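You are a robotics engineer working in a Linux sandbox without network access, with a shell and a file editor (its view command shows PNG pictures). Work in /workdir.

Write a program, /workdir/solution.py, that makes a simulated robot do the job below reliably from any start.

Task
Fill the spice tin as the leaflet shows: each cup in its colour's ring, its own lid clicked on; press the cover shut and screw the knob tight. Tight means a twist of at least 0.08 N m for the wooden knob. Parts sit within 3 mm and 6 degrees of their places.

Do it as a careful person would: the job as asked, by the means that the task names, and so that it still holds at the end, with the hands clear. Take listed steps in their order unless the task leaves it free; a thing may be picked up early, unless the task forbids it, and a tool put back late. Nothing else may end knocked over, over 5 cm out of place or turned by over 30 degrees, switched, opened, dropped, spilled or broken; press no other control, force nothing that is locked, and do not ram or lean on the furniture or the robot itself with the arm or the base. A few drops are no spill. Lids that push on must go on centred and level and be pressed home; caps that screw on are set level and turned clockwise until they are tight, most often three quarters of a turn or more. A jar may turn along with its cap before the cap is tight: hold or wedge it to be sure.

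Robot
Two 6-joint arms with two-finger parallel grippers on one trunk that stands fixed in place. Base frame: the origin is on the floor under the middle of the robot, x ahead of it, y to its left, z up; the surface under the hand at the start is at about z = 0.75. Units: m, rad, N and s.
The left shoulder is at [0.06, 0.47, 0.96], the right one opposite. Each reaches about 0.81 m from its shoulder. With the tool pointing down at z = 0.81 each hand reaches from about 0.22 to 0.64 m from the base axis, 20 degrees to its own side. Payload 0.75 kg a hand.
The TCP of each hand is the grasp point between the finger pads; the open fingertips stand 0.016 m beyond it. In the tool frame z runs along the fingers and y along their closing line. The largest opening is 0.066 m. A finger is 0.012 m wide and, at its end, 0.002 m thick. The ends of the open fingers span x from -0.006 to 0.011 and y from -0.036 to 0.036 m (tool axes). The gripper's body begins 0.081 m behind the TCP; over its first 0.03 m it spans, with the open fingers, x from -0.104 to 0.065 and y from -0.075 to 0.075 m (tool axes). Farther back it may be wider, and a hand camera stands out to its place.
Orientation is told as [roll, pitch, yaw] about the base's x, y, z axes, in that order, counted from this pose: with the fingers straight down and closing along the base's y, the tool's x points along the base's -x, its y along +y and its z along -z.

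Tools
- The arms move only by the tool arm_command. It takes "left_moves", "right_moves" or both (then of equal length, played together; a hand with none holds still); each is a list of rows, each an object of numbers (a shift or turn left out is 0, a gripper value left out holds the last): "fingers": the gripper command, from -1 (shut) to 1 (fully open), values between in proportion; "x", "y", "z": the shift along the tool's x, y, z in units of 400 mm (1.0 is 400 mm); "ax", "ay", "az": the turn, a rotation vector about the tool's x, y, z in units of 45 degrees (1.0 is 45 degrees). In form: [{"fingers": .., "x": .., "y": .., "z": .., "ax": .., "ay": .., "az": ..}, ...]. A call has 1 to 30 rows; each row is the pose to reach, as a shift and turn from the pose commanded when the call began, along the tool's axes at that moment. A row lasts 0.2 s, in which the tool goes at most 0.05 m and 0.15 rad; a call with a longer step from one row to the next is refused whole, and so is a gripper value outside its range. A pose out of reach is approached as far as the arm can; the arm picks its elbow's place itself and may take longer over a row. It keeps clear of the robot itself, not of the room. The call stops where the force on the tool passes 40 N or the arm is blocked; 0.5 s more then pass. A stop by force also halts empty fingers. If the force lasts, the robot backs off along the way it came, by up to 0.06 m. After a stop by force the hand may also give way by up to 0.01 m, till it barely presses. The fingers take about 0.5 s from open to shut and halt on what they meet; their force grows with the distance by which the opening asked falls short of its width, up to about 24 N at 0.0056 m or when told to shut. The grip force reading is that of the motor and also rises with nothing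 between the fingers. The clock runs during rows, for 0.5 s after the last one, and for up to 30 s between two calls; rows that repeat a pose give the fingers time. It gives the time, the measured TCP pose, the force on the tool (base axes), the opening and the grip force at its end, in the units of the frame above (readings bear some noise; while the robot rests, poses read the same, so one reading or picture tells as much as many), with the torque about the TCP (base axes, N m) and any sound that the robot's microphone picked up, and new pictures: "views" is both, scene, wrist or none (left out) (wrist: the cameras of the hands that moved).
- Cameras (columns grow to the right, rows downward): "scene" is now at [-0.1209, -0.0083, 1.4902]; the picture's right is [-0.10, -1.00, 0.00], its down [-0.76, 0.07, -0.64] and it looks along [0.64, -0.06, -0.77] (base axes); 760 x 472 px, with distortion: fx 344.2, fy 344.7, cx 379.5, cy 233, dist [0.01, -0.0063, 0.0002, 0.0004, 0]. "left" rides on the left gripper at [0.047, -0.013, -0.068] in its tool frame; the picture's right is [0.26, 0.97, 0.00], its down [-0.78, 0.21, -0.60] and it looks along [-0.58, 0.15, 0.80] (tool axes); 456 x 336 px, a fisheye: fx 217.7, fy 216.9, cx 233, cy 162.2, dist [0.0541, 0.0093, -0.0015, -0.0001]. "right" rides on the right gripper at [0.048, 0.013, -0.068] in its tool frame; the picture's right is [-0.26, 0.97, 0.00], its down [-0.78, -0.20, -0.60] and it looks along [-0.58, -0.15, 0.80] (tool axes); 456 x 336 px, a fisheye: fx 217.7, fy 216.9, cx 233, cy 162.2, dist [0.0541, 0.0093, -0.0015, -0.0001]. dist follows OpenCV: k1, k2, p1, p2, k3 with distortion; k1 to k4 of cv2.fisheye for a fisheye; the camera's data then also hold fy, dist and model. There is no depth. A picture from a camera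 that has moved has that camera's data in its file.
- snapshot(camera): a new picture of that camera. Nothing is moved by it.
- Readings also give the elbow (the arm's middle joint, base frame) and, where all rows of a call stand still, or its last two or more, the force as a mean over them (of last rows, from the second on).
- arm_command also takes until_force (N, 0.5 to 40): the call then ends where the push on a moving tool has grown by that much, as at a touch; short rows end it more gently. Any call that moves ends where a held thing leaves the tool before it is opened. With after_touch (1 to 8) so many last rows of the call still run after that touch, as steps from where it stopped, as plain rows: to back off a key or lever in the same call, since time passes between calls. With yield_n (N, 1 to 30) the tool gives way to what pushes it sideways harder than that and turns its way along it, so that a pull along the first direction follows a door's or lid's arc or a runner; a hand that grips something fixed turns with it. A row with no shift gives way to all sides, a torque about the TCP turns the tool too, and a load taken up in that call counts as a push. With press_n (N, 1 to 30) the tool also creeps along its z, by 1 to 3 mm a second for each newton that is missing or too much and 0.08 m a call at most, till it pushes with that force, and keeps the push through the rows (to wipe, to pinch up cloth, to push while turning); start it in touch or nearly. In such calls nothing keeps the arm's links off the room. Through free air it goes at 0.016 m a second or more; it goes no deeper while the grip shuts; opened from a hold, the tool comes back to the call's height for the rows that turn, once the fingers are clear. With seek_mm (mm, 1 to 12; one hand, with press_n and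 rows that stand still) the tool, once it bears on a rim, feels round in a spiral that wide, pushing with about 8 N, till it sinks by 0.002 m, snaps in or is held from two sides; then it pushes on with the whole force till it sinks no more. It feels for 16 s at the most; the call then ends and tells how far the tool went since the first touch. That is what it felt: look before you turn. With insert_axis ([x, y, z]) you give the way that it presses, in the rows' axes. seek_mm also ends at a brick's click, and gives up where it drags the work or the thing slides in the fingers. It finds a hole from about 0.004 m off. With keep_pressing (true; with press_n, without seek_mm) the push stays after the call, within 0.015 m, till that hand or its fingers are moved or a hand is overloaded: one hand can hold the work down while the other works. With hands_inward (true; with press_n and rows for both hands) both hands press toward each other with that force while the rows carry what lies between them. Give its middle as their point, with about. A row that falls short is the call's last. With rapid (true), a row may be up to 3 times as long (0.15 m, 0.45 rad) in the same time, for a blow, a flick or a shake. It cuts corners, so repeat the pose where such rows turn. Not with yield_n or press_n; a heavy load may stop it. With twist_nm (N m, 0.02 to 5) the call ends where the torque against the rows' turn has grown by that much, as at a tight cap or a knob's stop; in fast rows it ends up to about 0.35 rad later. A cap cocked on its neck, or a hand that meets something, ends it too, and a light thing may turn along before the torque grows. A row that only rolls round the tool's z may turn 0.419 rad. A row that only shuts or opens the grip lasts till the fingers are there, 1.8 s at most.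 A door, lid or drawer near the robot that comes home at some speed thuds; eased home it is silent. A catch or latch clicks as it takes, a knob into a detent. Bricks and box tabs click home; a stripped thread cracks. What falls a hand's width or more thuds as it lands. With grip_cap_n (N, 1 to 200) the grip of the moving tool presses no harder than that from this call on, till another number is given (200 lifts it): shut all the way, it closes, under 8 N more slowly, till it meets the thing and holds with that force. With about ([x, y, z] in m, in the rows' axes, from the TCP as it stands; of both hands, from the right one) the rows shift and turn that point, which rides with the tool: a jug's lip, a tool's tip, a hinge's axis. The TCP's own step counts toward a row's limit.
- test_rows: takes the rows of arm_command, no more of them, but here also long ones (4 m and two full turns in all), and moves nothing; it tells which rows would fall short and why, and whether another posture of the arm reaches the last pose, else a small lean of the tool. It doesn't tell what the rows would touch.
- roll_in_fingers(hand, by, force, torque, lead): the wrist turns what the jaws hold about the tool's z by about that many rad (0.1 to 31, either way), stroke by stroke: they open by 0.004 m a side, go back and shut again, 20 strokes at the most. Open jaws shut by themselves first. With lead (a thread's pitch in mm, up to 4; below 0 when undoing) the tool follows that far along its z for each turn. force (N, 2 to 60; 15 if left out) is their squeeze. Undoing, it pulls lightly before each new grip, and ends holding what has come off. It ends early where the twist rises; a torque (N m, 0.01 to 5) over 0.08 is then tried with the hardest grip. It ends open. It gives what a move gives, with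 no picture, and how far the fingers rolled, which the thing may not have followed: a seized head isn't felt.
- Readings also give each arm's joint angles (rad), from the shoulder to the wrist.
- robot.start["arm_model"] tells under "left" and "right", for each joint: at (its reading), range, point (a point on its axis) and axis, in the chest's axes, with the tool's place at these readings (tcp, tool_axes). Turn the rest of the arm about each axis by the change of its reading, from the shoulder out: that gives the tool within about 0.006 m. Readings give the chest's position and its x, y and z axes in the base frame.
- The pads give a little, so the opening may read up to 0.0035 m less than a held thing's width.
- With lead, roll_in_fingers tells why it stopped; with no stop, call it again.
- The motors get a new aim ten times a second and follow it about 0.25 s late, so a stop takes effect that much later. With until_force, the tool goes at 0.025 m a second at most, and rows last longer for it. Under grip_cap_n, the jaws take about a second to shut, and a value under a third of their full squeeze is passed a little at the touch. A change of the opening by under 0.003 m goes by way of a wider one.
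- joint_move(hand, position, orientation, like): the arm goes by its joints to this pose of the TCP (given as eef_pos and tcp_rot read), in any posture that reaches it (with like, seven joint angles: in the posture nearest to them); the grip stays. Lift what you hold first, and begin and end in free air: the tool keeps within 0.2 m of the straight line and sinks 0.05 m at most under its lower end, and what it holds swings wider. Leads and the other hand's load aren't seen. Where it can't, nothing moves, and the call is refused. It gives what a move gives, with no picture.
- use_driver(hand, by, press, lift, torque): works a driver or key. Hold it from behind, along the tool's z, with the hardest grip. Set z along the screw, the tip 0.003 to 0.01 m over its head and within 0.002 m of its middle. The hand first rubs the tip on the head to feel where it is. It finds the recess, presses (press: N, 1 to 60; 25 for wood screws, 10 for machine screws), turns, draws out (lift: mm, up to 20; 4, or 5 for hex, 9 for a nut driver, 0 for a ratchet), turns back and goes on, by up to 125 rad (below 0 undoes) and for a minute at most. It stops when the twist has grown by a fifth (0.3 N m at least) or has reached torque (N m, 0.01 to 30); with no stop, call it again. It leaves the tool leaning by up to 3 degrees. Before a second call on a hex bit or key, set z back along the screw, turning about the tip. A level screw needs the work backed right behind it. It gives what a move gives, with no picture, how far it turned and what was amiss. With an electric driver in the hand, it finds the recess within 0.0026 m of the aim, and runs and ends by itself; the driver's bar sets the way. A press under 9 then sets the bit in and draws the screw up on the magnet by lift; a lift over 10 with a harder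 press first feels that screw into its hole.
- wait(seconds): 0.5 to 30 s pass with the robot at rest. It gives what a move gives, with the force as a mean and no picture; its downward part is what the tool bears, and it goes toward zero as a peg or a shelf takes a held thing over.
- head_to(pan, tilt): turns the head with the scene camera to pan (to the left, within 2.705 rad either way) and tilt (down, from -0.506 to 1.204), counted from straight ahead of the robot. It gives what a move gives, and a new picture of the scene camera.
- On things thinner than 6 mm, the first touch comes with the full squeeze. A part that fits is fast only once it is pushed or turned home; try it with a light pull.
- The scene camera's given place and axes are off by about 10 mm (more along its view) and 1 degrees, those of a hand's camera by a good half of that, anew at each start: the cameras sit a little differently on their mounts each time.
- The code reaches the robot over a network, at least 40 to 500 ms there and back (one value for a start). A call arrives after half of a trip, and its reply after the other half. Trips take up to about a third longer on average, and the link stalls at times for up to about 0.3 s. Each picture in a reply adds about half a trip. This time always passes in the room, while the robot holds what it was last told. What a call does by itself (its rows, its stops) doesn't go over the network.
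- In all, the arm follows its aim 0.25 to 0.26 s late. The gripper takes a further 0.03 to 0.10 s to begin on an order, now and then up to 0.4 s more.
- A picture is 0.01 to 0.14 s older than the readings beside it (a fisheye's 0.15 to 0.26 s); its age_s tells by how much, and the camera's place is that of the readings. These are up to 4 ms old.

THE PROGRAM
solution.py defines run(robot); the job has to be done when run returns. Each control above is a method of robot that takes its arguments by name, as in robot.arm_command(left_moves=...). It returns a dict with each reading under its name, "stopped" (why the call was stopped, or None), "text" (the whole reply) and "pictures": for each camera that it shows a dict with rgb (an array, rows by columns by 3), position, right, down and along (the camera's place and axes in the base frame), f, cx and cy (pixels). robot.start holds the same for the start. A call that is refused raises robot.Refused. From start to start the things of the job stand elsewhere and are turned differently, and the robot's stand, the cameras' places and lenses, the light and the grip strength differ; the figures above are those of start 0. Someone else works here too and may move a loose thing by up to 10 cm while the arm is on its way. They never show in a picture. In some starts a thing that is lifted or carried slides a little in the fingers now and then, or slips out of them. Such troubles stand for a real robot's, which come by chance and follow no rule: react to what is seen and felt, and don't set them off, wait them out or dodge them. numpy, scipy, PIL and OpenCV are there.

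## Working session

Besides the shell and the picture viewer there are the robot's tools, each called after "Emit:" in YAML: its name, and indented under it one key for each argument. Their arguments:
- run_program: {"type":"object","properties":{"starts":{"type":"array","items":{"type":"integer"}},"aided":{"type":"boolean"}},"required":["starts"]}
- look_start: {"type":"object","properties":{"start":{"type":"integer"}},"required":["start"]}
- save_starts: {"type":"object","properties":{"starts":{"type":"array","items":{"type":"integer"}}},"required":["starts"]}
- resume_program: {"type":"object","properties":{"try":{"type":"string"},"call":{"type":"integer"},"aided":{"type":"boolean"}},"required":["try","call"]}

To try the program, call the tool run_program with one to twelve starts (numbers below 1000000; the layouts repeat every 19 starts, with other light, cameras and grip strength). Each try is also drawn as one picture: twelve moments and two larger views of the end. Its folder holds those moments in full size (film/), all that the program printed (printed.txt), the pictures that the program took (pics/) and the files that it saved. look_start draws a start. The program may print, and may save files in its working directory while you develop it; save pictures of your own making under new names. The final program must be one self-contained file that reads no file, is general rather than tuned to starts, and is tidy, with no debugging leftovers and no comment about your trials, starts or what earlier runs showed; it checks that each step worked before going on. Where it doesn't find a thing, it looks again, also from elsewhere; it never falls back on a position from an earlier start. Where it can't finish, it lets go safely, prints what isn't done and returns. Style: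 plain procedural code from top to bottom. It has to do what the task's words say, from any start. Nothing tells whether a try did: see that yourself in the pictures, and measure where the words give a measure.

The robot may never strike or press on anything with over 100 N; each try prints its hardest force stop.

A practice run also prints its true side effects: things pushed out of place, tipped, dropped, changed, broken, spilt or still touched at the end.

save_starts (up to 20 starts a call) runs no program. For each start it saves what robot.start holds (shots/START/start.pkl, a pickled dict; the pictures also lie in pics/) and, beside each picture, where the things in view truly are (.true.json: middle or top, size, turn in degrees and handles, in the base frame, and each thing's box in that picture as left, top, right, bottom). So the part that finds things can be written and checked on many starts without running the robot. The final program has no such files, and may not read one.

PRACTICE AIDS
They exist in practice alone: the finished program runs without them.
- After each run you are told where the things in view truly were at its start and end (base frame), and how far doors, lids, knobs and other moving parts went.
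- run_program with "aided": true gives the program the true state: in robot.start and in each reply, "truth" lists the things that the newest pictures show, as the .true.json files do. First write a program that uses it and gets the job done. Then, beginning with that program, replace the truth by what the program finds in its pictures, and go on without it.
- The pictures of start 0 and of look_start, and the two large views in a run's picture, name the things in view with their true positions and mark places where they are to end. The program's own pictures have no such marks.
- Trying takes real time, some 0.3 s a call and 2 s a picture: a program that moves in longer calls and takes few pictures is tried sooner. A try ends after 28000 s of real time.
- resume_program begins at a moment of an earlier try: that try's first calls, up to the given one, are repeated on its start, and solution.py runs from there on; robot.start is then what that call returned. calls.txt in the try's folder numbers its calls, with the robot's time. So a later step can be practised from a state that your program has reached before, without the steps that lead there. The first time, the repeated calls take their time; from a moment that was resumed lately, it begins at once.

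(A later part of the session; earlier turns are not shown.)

```bash
cd /workdir && cat dev/ed.py dev/build.sh dev/core.py && cat src/00_head.py
```

```text
def sub(path, old, new, count=1):
    p='/workdir/src/'+path if not path.startswith('/') else path
    s=open(p).read()
    assert s.count(old)>=1, ('missing', old)
    assert count!=1 or s.count(old)==1, ('many', old)
    open(p,'w').write(s.replace(old,new))
def redef(path, name, new):
    import re
    p='/workdir/src/'+path; s=open(p).read()
    m=re.search(r'^def %s\(.*?(?=^def |^# ----|\Z)'%name, s, re.S|re.M)
    assert m, name
    tail='' if m.end()==len(s) else '\n\n'
    open(p,'w').write(s[:m.start()]+(new.strip('\n')+'\n'+tail if new else '')+s[m.end():])
#!/bin/bash
cd /workdir
if [ -z "$1" ]; then cat src/*.py > solution.py; else cat src/*.py dev/logger.py dev/$1.py > solution.py; fi
python -c "compile(open('/workdir/solution.py').read(),'s','exec')" && wc -l solution.py
import sys, glob, pickle, json; sys.path.insert(0,'/workdir/dev')
for _f in sorted(glob.glob('/workdir/src/*.py')): exec(compile(open(_f).read(),_f,'exec'))
from view import sheet
np.set_printoptions(precision=4, suppress=True, linewidth=170)
def overlay(view, items, z=2, crop=None):
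    im=cv2.resize(view['image'].astype(np.uint8),None,fx=z,fy=z,interpolation=cv2.INTER_CUBIC)
    for pts,col in items:
        for u in project(view,pts): 
            x,y=((u+.5)*z-.5).round().astype(int)
            if 0<=x<im.shape[1]-1 and 0<=y<im.shape[0]-1: im[y:y+2,x:x+2]=col
    if crop is not None:
        c=((project(view,np.array(crop[0],float))+.5)*z).astype(int); r=crop[1]
        im=cv2.copyMakeBorder(im,r,r,r,r,cv2.BORDER_CONSTANT); c=np.clip(c,0,np.array(im.shape[1::-1])-2*r); im=im[c[1]:c[1]+2*r,c[0]:c[0]+2*r]
    return im
"""Fills the tea spice tin as its leaflet shows: pestle and spoon, cups, lids, cover, knob."""
import cv2
import numpy as np
from scipy.ndimage import gaussian_filter1d
from scipy.spatial.transform import Rotation

# The robot (m, rad).
HANDS = ('left', 'right')
UP = np.array([0.0, 0.0, 1.0])
FINGERS_DOWN = np.diag([-1.0, 1.0, -1.0])
SHOULDER = {'left': np.array([0.06, 0.47, 0.96]), 'right': np.array([0.06, -0.47, 0.96])}
UPPER_ARM, FOREARM, HAND_LENGTH = np.array([0.05955, 0.0, 0.3]), 0.3, 0.2
REACH = 0.6
STIFFNESS = np.array([60, 240, 230, 60, 70, 18])
PLATFORM_EDGE, PLATFORM_TOP = 0.176, 0.833
OPEN = 0.066
FINGERTIP, PAD = np.array([0.003, 0.0, 0.0157]), np.array([0.0025, 0.0, 0.0117])
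# A finger's cross-sections: z, x of its back and front, y of its inner and outer side beyond half the opening.
FINGER = np.array([[0.0157, -0.0012, 0.0078, 0.0, 0.0025], [-0.033, -0.0185, 0.0195, 0.004, 0.0235],
                   [-0.046, -0.023, 0.0245, 0.005, 0.029], [-0.052, -0.025, 0.032, 0.006, 0.031],
                   [-0.066, -0.029, 0.035, 0.006, 0.035]])
# The undersides of the rail, the camera and the housing opposite it: middle and half size.
HAND_BODY = (([0, 0, -0.068], (0.025, 0.075, 0)), ([0.053, 0, -0.063], (0, 0.025, 0)),
             ([0.066, 0, -0.074], (0, 0.025, 0)), ([-0.081, 0, -0.098], (0.025, 0.025, 0)))
# The straight edges by which a hand's camera sees a finger: start, end, outward direction, points.
FINGER_EDGES = (([0.0065, 0.00019, 0.01575], [-0.0008, 0.00011, 0.0154], [0, 0, 1], 6),
                ([-0.00216, 0.00052, 0.0125], [-0.02252, 0.00602, -0.045], [-1, 0, 0], 20),
                ([0.00922, 0.00403, 0.013], [0.01714, 0.01945, -0.025], [0, 1, 0.3], 20))
# How exactly an edge is seen (pixels), and the share of a part's outline that must lie on edges for it to count as seen.
EDGE_NOISE, SEEN = 0.6, 0.5

# The kit. Heights in the tin count from the top of its ring plate; a loose part's from its foot.
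COLOURS = ('black', 'yellow', 'brown', 'red', 'green', 'blue', 'orange')
# How the parts look beside a mat of (200, 200, 200).
PAINT = {'red': (165, 45, 43), 'orange': (200, 119, 58), 'yellow': (198, 172, 60), 'brown': (120, 86, 65),
         'green': (73, 143, 88), 'blue': (58, 94, 163), 'black': (54, 54, 55), 'brass': (145, 110, 42),
         'wooden': (58, 45, 40), 'steel': (130, 130, 130)}
RING_BEARING = {'red': 90, 'yellow': 30, 'brown': -30, 'green': -90, 'orange': -150, 'blue': 150}
RING_PITCH, RING_RADIUS = 0.064, 0.0309
TIN_INNER, TIN_OUTER, RIM_Z, MAT_Z = 0.0983, 0.1015, 0.0454, -0.021
PLATE_HEIGHT, TABLE_Z = 0.779, -0.029
PROFILE = {'cup': [(24, 0), (24, 41.5), (23.5, 42)], 'lid': [(27, 0), (27, 11.3), (26.3, 12)],
           'pestle': [(6.7, 0), (6.7, 21), (5.55, 43.5), (7, 55), (4, 58)], 'spoon': [(3.6, 0), (3.6, 30)],
           'cover': [(105, 0), (105, 11.7), (13, 11.7), (13, 22), (11.5, 23.5), (2.5, 23.5), (2.5, 31.5)],
           'knob': [(9.5, 0), (9.5, 12), (14.6, 15), (14.8, 24), (11, 28)]}
CREASES = {'cup': [], 'lid': [1], 'pestle': [3, 4], 'spoon': [1], 'cover': [1, 2, 3], 'knob': [3, 4]}
SIZE = {'cup': (0.024, 0.042), 'lid': (0.027, 0.012), 'pestle': (0.007, 0.058), 'spoon': (0.0095, 0.057),
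        'cover': (0.105, 0.012), 'knob': (0.015, 0.028), 'sleeve': (0.012, 0.016)}
# Where a part is gripped: the height of the pads above its foot, and its width there.
GRIP = {'cup': (0.032, 0.048), 'lid': (0.007, 0.054), 'pestle': (0.051, 0.014), 'spoon': (0.049, 0.003),
        'cover': (0.018, 0.026), 'knob': (0.018, 0.0296)}
SEAT_Z = {'cup': -0.017, 'lid': 0.019, 'pestle': -0.017, 'spoon': -0.017, 'cover': 0.0375, 'knob': 0.063}
# How far over its seat a part can first touch what it goes in or on.
ENTRY = {'cup': 0.017, 'lid': 0.006, 'pestle': 0.017, 'spoon': 0.017, 'cover': 0.0085, 'knob': 0.006}
# The knob's pitch, and the twist read when it is tight: the wrist's own friction and well over 0.08 N m.
THREAD_PITCH, TIGHT = 0.001, 0.27
SMALL_HOLE = {'pestle': (-0.0425, 0.0736), 'spoon': (-0.0425, -0.0736)}
CUP_INNER = 0.0221
# The spoon's bowl is a dish: its profile, the squeezed axes that make it oval, and the middle of its rim.
BOWL = [(15.5, 0), (13.3, 2.2), (5.4, 4)]
BOWL_AXES, BOWL_MIDDLE = np.array([[0.6, 0, 0], [0, 0, 1], [0, 1, 0]]), np.array([0, -0.002, 0.0413])
SPOON, PESTLE, COVER, KNOB = ('brass', 'spoon'), ('brass', 'pestle'), ('steel', 'cover'), ('wooden', 'knob')
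PARTS = [PESTLE, SPOON] + [(colour, kind) for kind in ('cup', 'lid') for colour in COLOURS] + [COVER, KNOB]

state = {}


class Setback(Exception):
    """A step did not work, and may be tried again."""
```

```bash
cd /workdir && cat src/10_geom.py src/20_vision.py
```

```text
# ---------------------------------------------------------------- poses and the arm's kinematics

def turn(vector):
    return cv2.Rodrigues(np.asarray(vector, float))[0]


def about(axis, angle):
    c, s = np.cos(angle), np.sin(angle)
    return np.array({'y': [[c, 0, s], [0, 1, 0], [-s, 0, c]], 'z': [[c, -s, 0], [s, c, 0], [0, 0, 1]]}[axis])


def pose(place=(0, 0, 0), axes=np.eye(3)):
    result = np.eye(4)
    result[:3, :3], result[:3, 3] = axes, place
    return result


def nudge(start, change):
    """The pose shifted by change[:3] and turned about its own origin by change[3:], in base axes."""
    return pose(start[:3, 3] + change[:3], turn(change[3:]) @ start[:3, :3])


def change_between(start, end):
    return np.r_[end[:3, 3] - start[:3, 3], Rotation.from_matrix(end[:3, :3] @ start[:3, :3].T).as_rotvec()]


def raised(start, height):
    return pose(start[:3, 3] + height * UP, start[:3, :3])


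def carried(frame, points):
    return points @ frame[:3, :3].T + frame[:3, 3]


def unit(vectors):
    return vectors / (np.linalg.norm(vectors, axis=-1, keepdims=True) + 1e-15)


def tilt_of(frame):
    return np.arccos(np.clip(frame[2, 2], -1, 1))


def swing(start, end):
    """The least turn from one direction to another."""
    axis = np.cross(start, end) + [1e-9, 0, 0]
    return turn(unit(axis) * np.arctan2(np.linalg.norm(axis), start @ end))


def aligned(frame, goal):
    """The pose at the goal's place and along its axis that is turned least from this frame."""
    return pose(goal[:3, 3], swing(frame[:3, 2], goal[:3, 2]) @ frame[:3, :3])


def levelled(frame):
    return aligned(frame, pose(frame[:3, 3]))


def tool_axes(yaw, lean=0.0):
    """Fingers down, the camera looking toward yaw, the fingertips swung that way by lean."""
    return about('z', yaw) @ about('y', -lean) @ FINGERS_DOWN


def forward(hand, q):
    upper = about('z', q[0]) @ about('y', q[1])
    lower = upper @ about('y', q[2])
    axes = lower @ about('z', q[3]) @ about('y', q[4]) @ about('z', q[5])
    return pose(SHOULDER[hand] + upper @ UPPER_ARM + FOREARM * lower[:, 2] + HAND_LENGTH * axes[:, 2], axes)


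def inverse(hand, tool):
    wrist = tool[:3, 3] - HAND_LENGTH * tool[:3, 2] - SHOULDER[hand]
    upper, kink = np.linalg.norm(UPPER_ARM), np.arctan2(UPPER_ARM[0], UPPER_ARM[2])
    bend = np.arccos(np.clip((wrist @ wrist - upper ** 2 - FOREARM ** 2) / (2 * upper * FOREARM), -1, 1))
    waist = np.arctan2(wrist[1], wrist[0])
    shoulder = (np.arctan2(np.hypot(*wrist[:2]), wrist[2]) - kink
                - np.arctan2(FOREARM * np.sin(bend), upper + FOREARM * np.cos(bend)))
    rest = (about('z', waist) @ about('y', shoulder + bend + kink)).T @ tool[:3, :3]
    return np.array([waist, shoulder, bend + kink, np.arctan2(rest[1, 2], rest[0, 2]),
                     np.arccos(np.clip(rest[2, 2], -1, 1)), np.arctan2(rest[2, 1], -rest[2, 0])])


def slopes(function, at, step=1e-5):
    """How the pose function(at) changes with each of its numbers."""
    start = function(at)
    return np.column_stack([change_between(start, function(at + step * e)) / step for e in np.eye(len(at))])


# ---------------------------------------------------------------- calibration
# state['calib'] holds, for each arm, six joint offsets and six errors of the camera's mount, then the tin's x, y, z, yaw.

def offsets(hand, calib=None):
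    first = 12 * HANDS.index(hand)
    return (state['calib'] if calib is None else calib)[first:first + 12]


def read_joints(hand):
    reading = state['reading']
    axes = Rotation.from_euler('xyz', reading[hand + '_tcp_rot']).as_matrix() @ FINGERS_DOWN
    return inverse(hand, pose(reading[hand + '_eef_pos'], axes))


def tool_pose(hand):
    return forward(hand, read_joints(hand) + offsets(hand)[:6])


def mount_pose(hand, calib=None):
    return nudge(state['mount'][hand], offsets(hand, calib)[6:])


def camera_pose(hand, q, calib=None):
    return forward(hand, q + offsets(hand, calib)[:6]) @ mount_pose(hand, calib)


def tin_pose(calib=None):
    x, y, z, yaw = (state['calib'] if calib is None else calib)[24:]
    return pose([x, y, z], about('z', yaw))


def mat_pose():
    """The frame of the mat and the leaflet: where the tin stood at first."""
    return tin_pose() @ state['mat']


def move_tin(new):
    """Take note that the tin now stands here, on a mat that has stayed."""
    mat = mat_pose()
    state['calib'] = np.r_[state['calib'][:24], new[:3, 3], np.arctan2(new[1, 0], new[0, 0])]
    state['mat'] = np.linalg.inv(tin_pose()) @ mat


def learn(slope, prior, change, posterior):
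    """Kalman step: a fit with this prior spread has moved a pose that depends on the calibration by slope."""
    gain = state['spread'] @ slope.T @ np.linalg.inv(prior)
    state['calib'] = state['calib'] + gain @ change
    spread = state['spread'] + gain @ (posterior - prior) @ gain.T
    state['spread'] = (spread + spread.T) / 2


# ---------------------------------------------------------------- cameras

def make_view(picture, frame, hand=None, q=None, gap=None):
    return dict(image=picture['rgb'].astype(np.float32), frame=frame, hand=hand, q=q, gap=gap, dist=picture['dist'],
                focal=np.array([picture['f'], picture['fy']]), middle=np.array([picture['cx'], picture['cy']]),
                fisheye=picture['model'] == 'fisheye')


def given_frame(picture):
    axes = np.column_stack([picture['right'], picture['down'], picture['along']])
    return pose(picture['position'], Rotation.from_matrix(axes).as_matrix())


def project(view, points):
    local, k = (points - view['frame'][:3, 3]) @ view['frame'][:3, :3], view['dist']
    if view['fisheye']:
        across = np.hypot(local[..., 0], local[..., 1]) + 1e-12
        angle = np.minimum(np.arctan2(across, local[..., 2]), 1.5)
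        a2 = angle ** 2
        flat = local[..., :2] * (angle * (1 + a2 * (k[0] + a2 * (k[1] + a2 * (k[2] + a2 * k[3])))) / across)[..., None]
    else:
        x, y = np.moveaxis(local[..., :2] / np.maximum(local[..., 2:], 1e-3), -1, 0)
        r2 = np.minimum(x * x + y * y, 3)
        grow = 1 + r2 * (k[0] + r2 * (k[1] + r2 * k[4]))
        flat = np.stack([x * grow + 2 * k[2] * x * y + k[3] * (r2 + 2 * x * x),
                         y * grow + 2 * k[3] * x * y + k[2] * (r2 + 2 * y * y)], -1)
    return flat * view['focal'] + view['middle']


def sample(image, pixels):
    flat = pixels.reshape(-1, 2).astype(np.float32)
    padded = np.concatenate([flat, np.zeros((2000 - len(flat) % 2000, 2), np.float32)]).reshape(-1, 2000, 2)
    values = cv2.remap(image, padded, None, cv2.INTER_LINEAR).reshape((-1,) + image.shape[2:])
    return values[:len(flat)].reshape(pixels.shape[:-1] + image.shape[2:])


def finger_slices(gap, count):
    """The corners of each finger's cross-sections, in the tool frame: finger, slice, corner, xyz."""
    z = np.linspace(FINGER[0, 0], FINGER[-1, 0], count)
    back, front, inner, outer = (np.interp(-z, -FINGER[:, 0], FINGER[:, i]) for i in range(1, 5))
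    one = np.stack([np.stack([x, gap / 2 + y, z], -1)
                    for x, y in ((back, inner), (front, inner), (front, outer), (back, outer))], 1)
    return np.stack([one, one * [1, -1, 1]])


def clear_pixels(view):
    """1 where the picture shows the room, 0 at its border and behind the hand's own fingers."""
    if 'clear' not in view:
        height, width = view['image'].shape[:2]
        clear = np.zeros((height, width), np.uint8)
        if view['fisheye']:
            cv2.circle(clear, (width // 2, height // 2), width // 2 + 8, 1, -1)
            own = dict(view, frame=mount_pose(view['hand']))
            for finger in project(own, finger_slices(view['gap'], 24)).round().astype(np.int32):
                for near, far in zip(finger, finger[1:]):
                    cv2.fillConvexPoly(clear, cv2.convexHull(np.vstack([near, far])), 0)
        else:
            clear[:] = 1
        view['clear'] = cv2.erode(clear, np.ones((7, 7)), borderValue=0).astype(np.float32)
    return view['clear']


# ---------------------------------------------------------------- outlines of things
# An outline has a row for each point: place, direction of the edge, direction away from the thing, the thing's tint.

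def tint_of(colour):
    """The way in RGB in which a thing of this colour differs from its surroundings."""
    if colour == 'black':
        return -unit(np.ones(3))
    return unit(PAINT[colour] - np.mean(PAINT[colour])) if colour else np.zeros(3)


def spokes(count):
    angles = (np.arange(count) + 0.5) * 2 * np.pi / count
    return np.stack([np.cos(angles), np.sin(angles), 0 * angles], -1)


def outline_rows(points, along, outward, colour=None):
    return np.hstack(np.broadcast_arrays(points, along, outward, tint_of(colour)))


def circle(radius, z, colour=None, centre=(0, 0, 0), count=None):
    out = spokes(count or int(np.clip(radius * 2400, 20, 150)))
    return outline_rows(centre + radius * out + z * UP, np.cross(UP, out), out, colour)


def flanks(bottom, top, eye, colour=None, count=8):
    """The two lines that bound a cone between the circles bottom and top, each given as (radius, z)."""
    (r0, z0), (r1, z1) = bottom, top
    cosine = (r0 + (r1 - r0) * (eye[2] - z0) / (z1 - z0)) / (np.hypot(*eye[:2]) + 1e-9)
    rows = [np.zeros((0, 12))]
    for side in (-1, 1) if abs(cosine) < 0.95 else ():
        out = about('z', np.arctan2(eye[1], eye[0]) + side * np.arccos(cosine))[:, 0]
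        start, along = r0 * out + z0 * UP, (r1 - r0) * out + (z1 - z0) * UP
        rows.append(outline_rows(start + (np.arange(count)[:, None] + 0.5) / count * along, unit(along), out, colour))
    return np.vstack(rows)


def lathe(profile, eye, colour=None, creases=()):
    """The outline of a turned body with this profile of (radius, z) from its foot up, and the creases named."""
    profile = np.array(profile)
    faces = unit(np.diff(np.vstack([profile[:1] * [0, 1], profile, profile[-1:] * [0, 1]]), axis=0)[:, ::-1] * [1, -1])
    parts = [flanks(a, b, eye, colour, int(np.clip(600 * (b[1] - a[1]), 2, 10)))
             for a, b in zip(profile, profile[1:]) if b[1] > a[1]]
    for i, (radius, z) in enumerate(profile):
        rows = circle(radius, z, colour)
        normals = [rows[:, 6:9] * face[0] + UP * face[1] for face in faces[i:i + 2]]
        lower, upper = (((eye - rows[:, :3]) * normal).sum(1) > 0 for normal in normals)
        rows[:, 6:9] = sum(normals)
        rows[lower & upper, 9:] = 0
        parts.append(rows[(lower != upper) | lower & (i in creases)])
    rows = np.vstack(parts)
    rays = rows[:, None, :3] + np.geomspace(0.0005, 0.04, 20)[:, None] * unit(eye - rows[:, :3])[:, None]
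    body = np.interp(rays[..., 2], profile[:, 1], profile[:, 0], 0, 0)
    return rows[(np.hypot(rays[..., 0], rays[..., 1]) > body - 0.0002).all(1)]


def blocked(points, eye, frame, radius, z0, z1):
    """Which points does a cylinder hide from the eye?"""
    back = np.linalg.inv(frame)
    points, eye = carried(back, points), carried(back, eye)
    ray = eye - points
    ends = (np.array([[z0], [z1]]) - points[:, 2]) / (ray[:, 2] + 1e-12)
    first, last = np.maximum(ends.min(0), 0), np.minimum(ends.max(0), 1)
    nearest = np.clip(-(points * ray)[:, :2].sum(1) / ((ray[:, :2] ** 2).sum(1) + 1e-12), first, last)
    return (first < last) & (np.linalg.norm(points[:, :2] + nearest[:, None] * ray[:, :2], axis=1) < radius)


def behind_tin_wall(points, eye, tin):
    back = np.linalg.inv(tin)
    points, eye = carried(back, points), carried(back, eye)
    at_rim = points + (eye - points) * ((RIM_Z - points[:, 2]) / (eye[2] - points[:, 2]))[:, None]
    inside = np.hypot(*points[:, :2].T) < TIN_INNER + 0.001
    covered = np.hypot(*at_rim[:, :2].T) > TIN_INNER - 0.001
    return (points[:, 2] < RIM_Z - 0.002) & np.where(inside, covered, blocked(points, eye, np.eye(4), TIN_OUTER, -1, RIM_Z))


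def visible_outline(view, shape, frame, hidden):
    eye = view['frame'][:3, 3]
    rows = shape(carried(np.linalg.inv(frame), eye))
    points = carried(frame, rows[:, :3])
    return rows[(sample(clear_pixels(view), project(view, points)) > 0.99) & ~hidden(points, eye)]


def moved_outline(shape, frame, eye):
    """The outline of a thing that has this pose."""
    rows = shape(carried(np.linalg.inv(frame), eye))
    return np.hstack([carried(frame, rows[:, :3]), rows[:, 3:6] @ frame[:3, :3].T, rows[:, 6:9] @ frame[:3, :3].T, rows[:, 9:]])


def drawn(view, rows, frame):
    """The outline's pixels, and there its outward normals in the picture."""
    points = carried(frame, rows[:, :3])
    pixels = project(view, points)
    along, outward = (project(view, points + 1e-4 * rows[:, i:i + 3] @ frame[:3, :3].T) - pixels for i in (3, 6))
    normals = unit(along[:, ::-1] * [1, -1])
    return pixels, normals * np.where((normals * outward).sum(1) < 0, -1, 1)[:, None]


# ---------------------------------------------------------------- fitting outlines to a picture

def edge_worth(gradient, tints):
    """From 0 to 1: how much a colour gradient across the outline looks like the thing's edge."""
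    size = np.linalg.norm(gradient, axis=-1)
    agreement = -(gradient * tints).sum(-1) / (size + 1)
    return size / (size + 10) * np.where(tints.any(-1), np.clip(0.6 + 2 * agreement, 0.15, 1), 0.8)


def find_edges(view, pixels, normals, tints, reach):
    """For each outline point, how far along its normal the likeliest edge lies, and that edge's worth."""
    steps = np.arange(-reach - 2.5, reach + 2.6, 0.5)
    line = pixels[:, None] + steps[None, :, None] * normals[:, None]
    sideways = (normals[:, ::-1] * [1, -1])[:, None]
    profile = sum(sample(view['image'], line + k * sideways) for k in (-1, 0, 1)) / 3
    gradient = 2 * gaussian_filter1d(profile, 1.2, axis=1, order=1)
    size = np.linalg.norm(gradient, axis=-1)
    before, after = np.roll(size, 1, 1), np.roll(size, -1, 1)
    worth = edge_worth(gradient, tints[:, None]) * (size >= before) * (size > after) * (np.abs(steps) <= reach)
    best = np.arange(len(pixels)), (worth ** 2 * np.exp(-(steps / reach) ** 2)).argmax(1)
    fraction = 0.5 * (before[best] - after[best]) / np.minimum(before[best] - 2 * size[best] + after[best], -1e-6)
    return steps[best[1]] + 0.5 * np.clip(fraction, -1, 1), worth[best]


def fit_outline(view, shape, expected, prior, hidden, start=None, reaches=(4, 3, 2, 1.5)):
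    """The pose near the expected one in which the outline lies on the picture's edges.

    Returns it with its covariance, the share of the outline that lies on an edge, and the number of such points."""
    weight = np.linalg.inv(prior)
    change = np.zeros(6) if start is None else change_between(expected, start)
    for reach in reaches:
        frame = nudge(expected, change)
        rows = visible_outline(view, shape, frame, hidden)
        if len(rows) < 6:
            return expected, prior, 0.0, 0
        pixels, normals = drawn(view, rows, frame)
        distance, worth = find_edges(view, pixels, normals, rows[:, 9:], reach)
        slope = np.column_stack([((project(view, carried(nudge(frame, 1e-5 * e), rows[:, :3])) - pixels)
                                  * normals).sum(1) / 1e-5 for e in np.eye(6)])
        step = np.zeros(6)
        for softness in np.linspace(0.6, 0.25, 6) * reach:
            trust = worth ** 2 / (1 + ((distance - slope @ step) / softness) ** 2) ** 2 / EDGE_NOISE ** 2
            information = slope.T @ (slope * trust[:, None]) + weight
            step = np.linalg.solve(information, slope.T @ (trust * distance) - weight @ change)
        change = change + step
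    on_edge = (np.abs(distance - slope @ step) < 0.8) & (worth > 0.2)
    return nudge(expected, change), np.linalg.inv(information), on_edge.mean(), int(on_edge.sum())


def outline_scores(view, rows, frame, shifts, blur, like=None):
    """For each shift, how well the outline runs along edges and, given a likeness picture, round its own colour."""
    if blur not in view:
        smooth = 150 * np.log(cv2.GaussianBlur(view['image'], (0, 0), blur) + 20) * (0.5 + blur) / 8
        view[blur] = cv2.Sobel(smooth, -1, 1, 0), cv2.Sobel(smooth, -1, 0, 1)
    rows = rows[::1 + len(rows) // 90]
    normals = drawn(view, rows, frame)[1]
    pixels = project(view, carried(frame, rows[:, :3]) + shifts[:, None])
    rightward, downward = (sample(slope, pixels) for slope in view[blur])
    gradient = rightward * normals[:, :1] + downward * normals[:, 1:]
    clear = sample(clear_pixels(view), pixels)
    worth = edge_worth(gradient, rows[:, 9:]) * ((gradient ** 2).sum(-1) / ((rightward ** 2 + downward ** 2).sum(-1) + 1)) ** 2
    if like is not None:
        inside, outside = (sample(like, pixels + side * (1 + blur) * normals) for side in (-1, 1))
        worth *= np.where(rows[:, 9:].any(1), np.sqrt(inside) * (1 - 0.6 * outside), np.sqrt(inside.mean(1))[:, None])
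    return (worth * clear).sum(1) / (0.8 * clear.sum(1) + 0.2 * len(rows))


def search_outline(view, shape, frames, shifts, hidden, blur, like=None):
    """Of these poses, each tried with all these shifts, the one whose outline fits best."""
    best = (-np.inf, frames[0])
    for frame in frames:
        rows = visible_outline(view, shape, frame, hidden)
        if len(rows) >= 6:
            score = outline_scores(view, rows, frame, shifts, blur, like)
            if score.max() > best[0]:
                best = (score.max(), pose(frame[:3, 3] + shifts[score.argmax()], frame[:3, :3]))
    return best[1]


def grid(*reaches, step):
    """Shifts along x, y and z, each out to its reach either way."""
    ticks = [np.arange(-round(reach / step), round(reach / step) + 1) * step for reach in reaches]
    return np.stack(np.meshgrid(*ticks, indexing='ij'), -1).reshape(-1, 3)


def nothing_hidden(points, eye):
    return np.zeros(len(points), bool)


def finger_outline(gap):
    rows = []
    for side in (np.array([1, 1, 1]), np.array([1, -1, 1])):
        for start, end, outward, count in FINGER_EDGES:
            points = np.linspace(start, end, count) + [0, gap / 2, 0]
            rows.append(outline_rows(points * side, unit(np.subtract(end, start) * side), outward * side, 'black'))
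    return np.vstack(rows)


def calibrate_on_fingers(view, search):
    """Learn where the camera sits on its hand from where it sees the open fingers."""
    hand, rows = view['hand'], finger_outline(view['gap'])
    own = dict(view, frame=mount_pose(hand), clear=np.ones(view['image'].shape[:2], np.float32))
    slope = slopes(lambda calib: own['frame'] @ np.linalg.inv(mount_pose(hand, calib)), state['calib'])
    prior = slope @ state['spread'] @ slope.T + np.diag([0.0002] * 3 + [0.003] * 3) ** 2
    start = None
    if search:
        shifts = grid(0.0105, 0.0105, 0.015, step=0.0015)
        start = search_outline(own, lambda eye: rows, [np.eye(4)], shifts, nothing_hidden, 1.2)
    seen, posterior, share, _ = fit_outline(own, lambda eye: rows, np.eye(4), prior, nothing_hidden, start)
    if share > 0.55:
        learn(slope, prior, change_between(np.eye(4), seen), posterior)
        view['frame'] = camera_pose(hand, view['q'])
        view.pop('clear', None)
    return share > 0.55


def ring_centre(colour):
    return np.zeros(3) if colour == 'black' else RING_PITCH * about('z', np.radians(RING_BEARING[colour]))[:, 0]


def rings_outline(eye):
    return np.vstack([circle(RING_RADIUS, 0, colour, ring_centre(colour), 60) for colour in COLOURS])


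def search_rings(view, tin, reach, yaws):
    """The tin's pose within reach of this one in which its rings lie best on bands of their colours."""
    step, margin = 0.002, 0.1
    ticks = np.arange(-round((reach + margin) / step), round((reach + margin) / step) + 1) * step
    plane = np.stack(np.meshgrid(ticks, ticks, [0], indexing='ij'), -1)[:, :, 0]
    top = sample(view['image'], project(view, plane + tin[:3, 3]))
    chroma = top - top.mean(-1, keepdims=True)
    strength = np.linalg.norm(chroma, axis=-1)
    likeness = {colour: (np.clip(chroma @ tint_of(colour) / (strength + 1), 0, 1) ** 12
                         * np.minimum(strength / 45, 1)).astype(np.float32) for colour in RING_BEARING}
    border, best = round(reach / step), (-np.inf, tin)
    patch = plane[border:len(plane) - border, border:len(plane) - border]
    for yaw in yaws:
        score = 0
        for colour, like in likeness.items():
            radius = np.linalg.norm(patch - about('z', yaw) @ ring_centre(colour), axis=-1)
            band, hole = np.exp(-((radius - 0.0285) / 0.003) ** 2), radius < 0.022
            kernel = (band / band.sum() - hole / hole.sum()).astype(np.float32)
            score = score + np.sqrt(np.maximum(cv2.matchTemplate(like, kernel, cv2.TM_CCORR), 0))
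        if score.max() > best[0]:
            shift = (np.array(np.unravel_index(score.argmax(), score.shape)) - border) * step
            best = (score.max(), pose(tin[:3, 3] + [*shift, 0], about('z', yaw)))
    return best[1]
```

```bash
cd /workdir && cat src/25_things.py src/28_tin.py src/30_motion.py
```

```text
# ---------------------------------------------------------------- finding things

def bowl_outline(eye):
    rows = lathe(np.array(BOWL) / 1000, np.linalg.solve(BOWL_AXES, eye - BOWL_MIDDLE), 'brass')
    rows = np.hstack([rows[:, :3] @ BOWL_AXES.T + BOWL_MIDDLE, rows[:, 3:6] @ BOWL_AXES.T,
                      rows[:, 6:9] @ np.linalg.inv(BOWL_AXES), rows[:, 9:]])
    return rows[rows[:, 2] > 0.032]


def shape_of(part, in_hand=False, in_sleeve=False):
    """The part's outline as a function of the eye's place in its frame."""
    colour, kind = part
    tint = None if part == KNOB or in_hand and colour != 'brass' else colour

    def outline(eye):
        rows = lathe(np.array(PROFILE[kind]) / 1000, eye, tint, CREASES[kind])
        if kind == 'cup':
            mouth = circle(CUP_INNER, SIZE[kind][1])
            rows = np.vstack([rows, mouth[mouth[:, 6:9] @ unit(eye - SIZE[kind][1] * UP) > -0.15]])
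        if kind == 'spoon':
            rows = np.vstack([rows, bowl_outline(eye)])
        return rows[rows[:, 2] > 0.02] if in_sleeve else rows
    return outline


def body_points(kind, frame):
    if kind == 'cover':
        return corners_of(frame, SIZE[kind][0], 0, SIZE[kind][1])
    profile = np.array(PROFILE[kind] + [(3.5, 57)] * (kind == 'spoon')) / 1000
    return carried(frame, np.vstack([radius * spokes(24) + z * UP for radius, z in profile]))


def middle_of(kind, frame):
    return carried(frame, SIZE[kind][1] / 2 * UP)


def resting(kind, place, axes):
    """The part turned like this, with its middle over this place and its lowest point on it."""
    frame = pose(place - axes @ (SIZE[kind][1] / 2 * UP), axes)
    return raised(frame, place[2] - body_points(kind, frame)[:, 2].min())


def likeness(view, part):
    """From 0 to 1, how much each pixel has the part's colour."""
    colour, kind = part
    if colour == 'steel':
        return np.ones(view['image'].shape[:2], np.float32)
    seen, paint = np.log((view['image'] + 8) / view['white']), np.log(np.add(PAINT[colour], 8) / 200)
    chroma, wanted = seen[..., ::2] - seen[..., 1:2], paint[::2] - paint[1]
    strength = np.linalg.norm(wanted)
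    along, across = chroma @ unit(wanted) - 0.9 * strength, chroma @ (unit(wanted)[::-1] * [1, -1])
    shade = seen.max(-1) - paint.max() + (0.45 if kind == 'cup' else 0)
    unlike = (along / (0.08 + 0.3 * strength)) ** 2 + (across / (0.08 + 0.07 * strength)) ** 2 + (shade / 0.4) ** 2
    return np.exp(-unlike * (0.15 if part == KNOB else 0.5)).astype(np.float32)


def paint_out(view, points):
    hull = cv2.convexHull(project(view, points).round().astype(np.int32))
    cv2.fillConvexPoly(clear_pixels(view), hull, 0)


def corners_of(frame, radius, z0, z1):
    return carried(frame, np.vstack([radius * spokes(24) + z * UP for z in (z0, z1)]))


def upright(kind):
    """The axes of a part that stands as the kit is laid out: the spoon's bowl broad across the mat's y."""
    return mat_pose()[:3, :3] @ about('z', -np.pi / 2 if kind == 'spoon' else 0)


def attitudes(kind):
    """The ways in which a part may have come to rest."""
    if kind in ('lid', 'cover'):
        return [upright(kind)]
    turns = [about('z', yaw) for yaw in np.radians(np.arange(0, 360, 20))]
    lying = [axes @ about('y', 1.4 if kind == 'knob' else np.pi / 2) @ about('z', np.pi / 2) for axes in turns]
    standing = [axes @ upright(kind) for axes in (turns[::2] if kind == 'spoon' else turns[:1])]
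    return standing + lying + [about('y', np.pi)] * (kind == 'knob')


def beyond_mat(local):
    """How far these points of the mat's frame lie outside the mat."""
    return np.maximum(np.abs(local[..., 0] + 0.0075) - 0.1675, np.abs(local[..., 1]) - 0.42)


def ground(local):
    """The height of what a thing stands on at these points of the mat's frame: the mat, or the table round it."""
    return np.interp(beyond_mat(local), [-0.005, 0.02], [MAT_Z, TABLE_Z])


def table_places():
    """A grid of places on the table, and which of them neither the leaflet nor the platform takes."""
    local = np.stack(np.meshgrid(np.arange(-0.3, 0.34, 0.004), np.arange(-0.66, 0.62, 0.004), [0], indexing='ij'), -1)[:, :, 0]
    local[..., 2] = ground(local)
    places = carried(mat_pose(), local)
    return places, (leaflet_distance(local) > -0.005) & (places[..., 0] > PLATFORM_EDGE - 0.02)


def leaflet_distance(local):
    """From points in the mat's frame to the leaflet that leans back behind the mat."""
    x, y, z = np.moveaxis(local, -1, 0)
    return np.max([0.94 * (0.165 - x) + 0.34 * (z - TABLE_Z), np.abs(y - 0.15) - 0.22, z - 0.26], axis=0)


def off_centre(places):
    """How far these places lie from the tin's axis."""
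    return np.linalg.norm((places - tin_pose()[:3, 3])[..., :2], axis=-1)


def apart_from(places, part, others):
    """Which places leave this part clear of the others, given as {part: pose}."""
    free = np.ones(places.shape[:-1], bool)
    for other, frame in others.items():
        if other[1] != 'sleeve' and other != part:
            free &= (np.linalg.norm((places - middle_of(other[1], frame))[..., :2], axis=-1)
                     > SIZE[part[1]][0] + SIZE[other[1]][0] - 0.012)
    return free


def beside_tin(places, kind):
    return off_centre(places) > TIN_OUTER + SIZE[kind][0] - 0.008


def place_scores(view, part, axes, places):
    """How well the picture shows the part resting at each of these places, turned like this."""
    like, scores, (radius, height) = likeness(view, part), np.zeros(len(places)), SIZE[part[1]]
    stance, eye = resting(part[1], np.zeros(3), axes), view['frame'][:3, 3]
    shape = shape_of(part, in_sleeve=part[0] == 'brass' and tilt_of(stance) < 0.6)
    body = carried(stance, np.vstack([0.6 * radius * spokes(5) + z * height * UP for z in (0.5, 0.8)]))
    pixels = project(view, places[:, None] + body)
    likely = np.flatnonzero((sample(like, pixels) * sample(clear_pixels(view), pixels)).mean(1) > 0.12)
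    cells = np.unique((places[likely] / (0.2 * (eye[2] - tin_pose()[2, 3]) + 0.015)).round(), axis=0, return_inverse=True)[1].ravel()
    for cell in np.unique(cells):
        chosen = likely[cells == cell]
        middle = places[chosen].mean(0)
        frame = pose(middle) @ stance
        blur = 0.6 if not view['fisheye'] else 1.0 if np.linalg.norm(middle - eye) > 0.21 else 1.5
        scores[chosen] = outline_scores(view, shape(carried(np.linalg.inv(frame), eye)), frame, places[chosen] - middle, blur, like)
    return scores


def without(view, things, tin=True):
    """The picture with the robot's platform, these things and the tin left out."""
    view = dict(view, clear=clear_pixels(view).copy())
    if tin:
        paint_out(view, corners_of(tin_pose(), TIN_OUTER + 0.002, MAT_Z, RIM_Z))
    for y in np.arange(-0.8, 0.8, 0.05):
        paint_out(view, grid(0.03, 0.03, 0, step=0.03) + [PLATFORM_EDGE - 0.025, y, PLATFORM_TOP])
    for (_, kind), frame in things.items():
        paint_out(view, corners_of(frame, SIZE[kind][0], 0, SIZE[kind][1]))
    return view


def joint_scores(views, part, axes, places, wanted):
    """How well the pictures together show the part resting at each wanted place of the grid."""
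    total, weights = np.zeros(wanted.shape), np.full(wanted.shape, 1.0)
    body = carried(resting(part[1], np.zeros(3), axes), 0.7 * SIZE[part[1]][0] * spokes(4) + 0.8 * SIZE[part[1]][1] * UP)
    for view in views:
        distance = np.linalg.norm(places - view['frame'][:3, 3], axis=-1)
        chosen = wanted & (distance < (0.45 if view['fisheye'] else 2))
        if chosen.any():
            weight, scores = np.zeros(wanted.shape), np.zeros(wanted.shape)
            weight[chosen] = sample(clear_pixels(view), project(view, places[chosen][:, None] + body)).mean(1) ** 3
            scores[weight > 0.1] = place_scores(view, part, axes, places[weight > 0.1])
            weight *= (0.25 / np.maximum(distance, 0.15)) ** 2 if view['fisheye'] else 0.7
            total += weight * cv2.GaussianBlur(cv2.dilate(scores, np.ones((3, 3))), (0, 0), 0.6)
            weights += weight
    return total / (weights - 0.7)


def best_place(scores, places):
    return places[np.unravel_index(scores.argmax(), scores.shape)]


def spot_things(views):
    """Where the pictures show the parts standing on the table; the plainest is taken first."""
    places, free = table_places()
    masked, found = [without(view, {}) for view in views], {}
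    first = {part: joint_scores(masked, part, upright(part[1]), places, free & beside_tin(places, part[1])) for part in PARTS}
    while first:
        part = max(first, key=lambda part: (first[part] * apart_from(places, part, found)).max())
        rough = first.pop(part) * apart_from(places, part, found)
        scores = joint_scores(masked, part, upright(part[1]), places, rough > max(0.05, 0.4 * rough.max()))
        if scores.max() > 0.13:
            found[part] = pose(best_place(scores, places), upright(part[1]))
            for view in masked:
                paint_out(view, corners_of(found[part], SIZE[part[1]][0], 0, SIZE[part[1]][1]))
    return found


def where(part):
    return tin_pose() @ state['placed'][part] if part in state['placed'] else state['loose'].get(part)


def known_things(but=None):
    return {thing: where(thing) for thing in (*state['loose'], *state['placed']) if thing != but}


def hidden_behind(things, points, eye):
    result = np.zeros(len(points), bool)
    for (_, kind), frame in things.items():
        result |= blocked(points, eye, frame, SIZE[kind][0] + 0.001, 0, SIZE[kind][1] + 0.001)
    return result


def hidden_by(things):
    """The test for points that the tin's wall, the robot's platform or one of these things hides."""
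    def hidden(points, eye):
        at_platform = points + (eye - points) * ((PLATFORM_TOP - points[:, 2]) / (eye[2] - points[:, 2]))[:, None]
        return (behind_tin_wall(points, eye, tin_pose()) | (at_platform[:, 0] < PLATFORM_EDGE + 0.003)
                | hidden_behind(things, points, eye))
    return hidden


def mat_colour(view):
    points = carried(tin_pose(), np.vstack([radius * spokes(60) + MAT_Z * UP for radius in (0.13, 0.15)]))
    pixels = project(view, points[~behind_tin_wall(points, view['frame'][:3, 3], tin_pose())])
    return np.percentile(sample(view['image'], pixels)[sample(clear_pixels(view), pixels) > 0.99], 70, axis=0)


def tin_outline(eye):
    """The outline of the tin with what has been put in or on it."""
    placed = state['placed']
    if COVER in placed:
        return moved_outline(shape_of(COVER), placed[COVER], eye)
    outlines = {part: moved_outline(shape_of(part), frame, eye)[::2] for part, frame in placed.items() if part[0] in COLOURS}
    outlines['rings'] = rings_outline(eye)
    outlines['rim'] = np.vstack([circle(radius, RIM_Z, count=70) for radius in (TIN_INNER, TIN_OUTER)])
    return np.vstack([rows[~hidden_behind({part: at for part, at in placed.items() if part != own}, rows[:, :3], eye)]
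                      for own, rows in outlines.items()])


def tin_may_have_slid(distance):
    state['spread'][24:, 24:] += np.diag([distance, distance, 0, 5 * distance]) ** 2


def calibrate_on_tin(view, in_front=None, start=None):
    """Learn from the tin in a hand's picture, and set the picture's camera as that tells."""
    hand, tin, hidden = view['hand'], tin_pose(), hidden_by({**state['loose'], **(in_front or {})})
    slope = slopes(lambda calib: view['frame'] @ np.linalg.inv(camera_pose(hand, view['q'], calib)) @ tin_pose(calib),
                   state['calib'])
    prior = slope @ state['spread'] @ slope.T + np.diag([0.0006] * 3 + [0.002] * 3) ** 2
    seen, posterior, share, count = fit_outline(view, tin_outline, tin, prior, hidden, start)
    state['fit'] = (share, count, change_between(tin, seen))
    if share < 0.5 or count < 25:
        return False
    learn(slope, prior, change_between(tin, seen), posterior)
    view['frame'] = tin_pose() @ np.linalg.inv(seen) @ view['frame']
    return True


def tie_view(view, in_front=None):
    """Calibrate on the tin; if it does not fit where it was, search for it round there."""
    if calibrate_on_tin(view, in_front):
        return True
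    hidden = hidden_by({**state['loose'], **(in_front or {})})
    if len(visible_outline(view, tin_outline, tin_pose(), hidden)) < 70:
        return False
    for reach, step, blur in ((0.02, 0.001, 1.2), (0.12, 0.003, 2.0)):
        start = search_outline(view, tin_outline, [tin_pose()], grid(reach, reach, 0, step=step), nothing_hidden, blur)
        before = dict(state)
        move_tin(start)
        seen, _, share, count = fit_outline(view, tin_outline, start, np.diag([0.003, 0.003, 0.001, 0.005, 0.005, 0.05]) ** 2, hidden)
        if share > 0.62 and count > 45:
            move_tin(pose([*seen[:2, 3], start[2, 3]], seen[:3, :3]))
            tin_may_have_slid(0.003)
            return calibrate_on_tin(view, in_front)
        state.update(before)
    return False


# ---------------------------------------------------------------- moving the arms

def wrist_of(hand, tool):
    return tool[..., :3, 3] - HAND_LENGTH * tool[..., :3, 2] - SHOULDER[hand]


def band_and_sag(q):
    """Each joint's dead band, and how far the arm's weight pulls it from its motor's aim."""
    reach = (about('y', q[1]) @ UPPER_ARM)[0] + FOREARM * np.sin(q[1] + q[2]) - 0.45
    lean = (about('y', q[1] + q[2]) @ about('z', q[3]) @ about('y', q[4]))[0, 2]
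    return (np.array([4.2, 11.7 + 22 * reach, 6.7, 1.9, 1.2, 5.3]) / 1000,
            np.array([0, 16 + 55 * reach + 5 * lean, 7.5, 0, 1.2 + 8 * lean, 0]) / 1000)


def row_between(start, end):
    step = change_between(np.eye(4), np.linalg.inv(start) @ end) / ([0.4] * 3 + [np.pi / 4] * 3)
    return dict(zip(('x', 'y', 'z', 'ax', 'ay', 'az'), step.tolist()))


def listen(reply):
    """Keep track of whether the last thing pressed on has snapped and not popped off again."""
    heard = str(reply.get('heard'))
    if 'snap' in heard or 'pop' in heard:
        state['snapped'] = heard.rfind('snap') > heard.rfind('pop')
    return reply


def command(hand, rows, **options):
    reading = state['reading'] = listen(state['robot'].arm_command(**{hand + '_moves': rows}, **options))
    part = state['holding'].get(hand)
    if part and reading[hand + '_finger_gap'] < 0.5 * GRIP[part[1]][1]:
        del state['holding'][hand]
        state['last_seen'] = tool_pose(hand)[:3, 3]
        raise Setback('it slipped out of the fingers')
    return reading


def give(hand, q):
    """How far each motor's aim must lead its joint for the fingers to push straight down with one newton."""
    return -slopes(lambda q: forward(hand, q) @ pose(PAD), q)[2] / STIFFNESS


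def follow(hand, path, gap=None, push=0.0, **options):
    """Take the tool through these poses, pushing down at the end with so many newtons.

    Each motor's aim leads its joint by the dead band, in the way that it goes."""
    first = q = read_joints(hand)
    slack = state['slack'][hand]
    aim = q - band_and_sag(q)[1] + slack
    aims, turn_per_row = [forward(hand, aim)], 0.43 if options.get('rapid') else 0.143
    for i, tool in enumerate(path):
        goal = inverse(hand, tool) - offsets(hand)[:6]
        band, sag = band_and_sag(goal)
        lead = push * min(1, (i + 1) / min(len(path), 5)) * give(hand, goal) if push else 0
        slack = np.clip(slack + 25 * (goal - q) + lead, -0.85 * band, 0.85 * band)
        q, aim = goal, goal - sag + slack + lead
        last, step = aims[-1], change_between(aims[-1], forward(hand, aim))
        count = int(max(np.linalg.norm(step[:3]) / 0.047, np.linalg.norm(step[3:]) / turn_per_row)) + 1
        aims += [nudge(last, step * (k + 1) / count) for k in range(count)]
    aims.append(aims[-1])
    for i in range(0, len(aims) - 1, 30):
        rows = [row_between(aims[i], end) for end in aims[i + 1:i + 31]]
        if gap is not None:
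            rows[0]['fingers'] = 2 * gap / OPEN - 1
        if command(hand, rows, **options)['stopped']:
            state['slack'][hand] = np.zeros(6)
            return False
    q = read_joints(hand)
    band, sag = band_and_sag(q)
    left = aim + sag - q
    dragged = (np.abs(slack) > 0.84 * band) & ((q - first) * np.sign(slack) > 0.0008) & (len(aims) < 7)
    state['slack'][hand] = left if push else np.where(dragged, np.sign(slack) * band, np.clip(left, -band, band))
    return True


def line(start, end, step=0.02):
    change = change_between(start, end)
    count = int(max(np.linalg.norm(change[:3]) / step, np.linalg.norm(change[3:]) / 0.12)) + 1
    return [nudge(start, change * (i + 1) / count) for i in range(count)]


def glide(hand, goal, step=0.02, **options):
    return follow(hand, line(tool_pose(hand), goal, step), **options)


def settle(hand, goal, point=FINGERTIP, within=0.0005):
    """Correct until this point of the tool is where it lies in the goal pose."""
    for _ in range(4):
        miss = carried(tool_pose(hand), point) - carried(goal, point)
        if np.linalg.norm(miss * [1, 1, 0.5]) < within or not glide(hand, goal):
            break


def work_fingers(hand, gap, **options):
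    command(hand, [{'fingers': 2 * gap / OPEN - 1}, {}], **options)
    return state['reading'][hand + '_finger_gap']


def arch(hand, start, goal, held=None, bulge=0.03, draw_in=0.0):
    """A way between two poses: the wrist goes over a flat arch and turns within its range, a held thing stays level."""
    q0, q1, w0, w1 = inverse(hand, start), inverse(hand, goal), wrist_of(hand, start), wrist_of(hand, goal)
    count = int(max((np.linalg.norm(w1 - w0) + 2 * draw_in) / 0.025, np.abs(q1 - q0).max() / 0.09)) + 3
    path = []
    for t in np.arange(1, count) / count:
        t = (t + t * t * (3 - 2 * t)) / 2
        wrist = w0 + t * (w1 - w0) + bulge * np.sin(np.pi * t) * UP
        radius = min(np.hypot(*wrist[:2]) - draw_in * np.sin(np.pi * t), np.sqrt(REACH ** 2 - wrist[2] ** 2))
        wrist[:2] = radius * unit(wrist[:2])
        q = np.r_[inverse(hand, pose(SHOULDER[hand] + wrist + HAND_LENGTH * UP))[:3], (q0 + t * (q1 - q0))[3:]]
        axes = forward(hand, q)[:3, :3]
        if held is not None:
            axes = levelled(pose(axes=axes) @ held)[:3, :3] @ held[:3, :3].T
        path.append(pose(SHOULDER[hand] + wrist + HAND_LENGTH * axes[:, 2], axes))
    return path + [goal]


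def park_pose(hand):
    return pose(SHOULDER[hand] + [0.26, 0, 0.04], FINGERS_DOWN)
```

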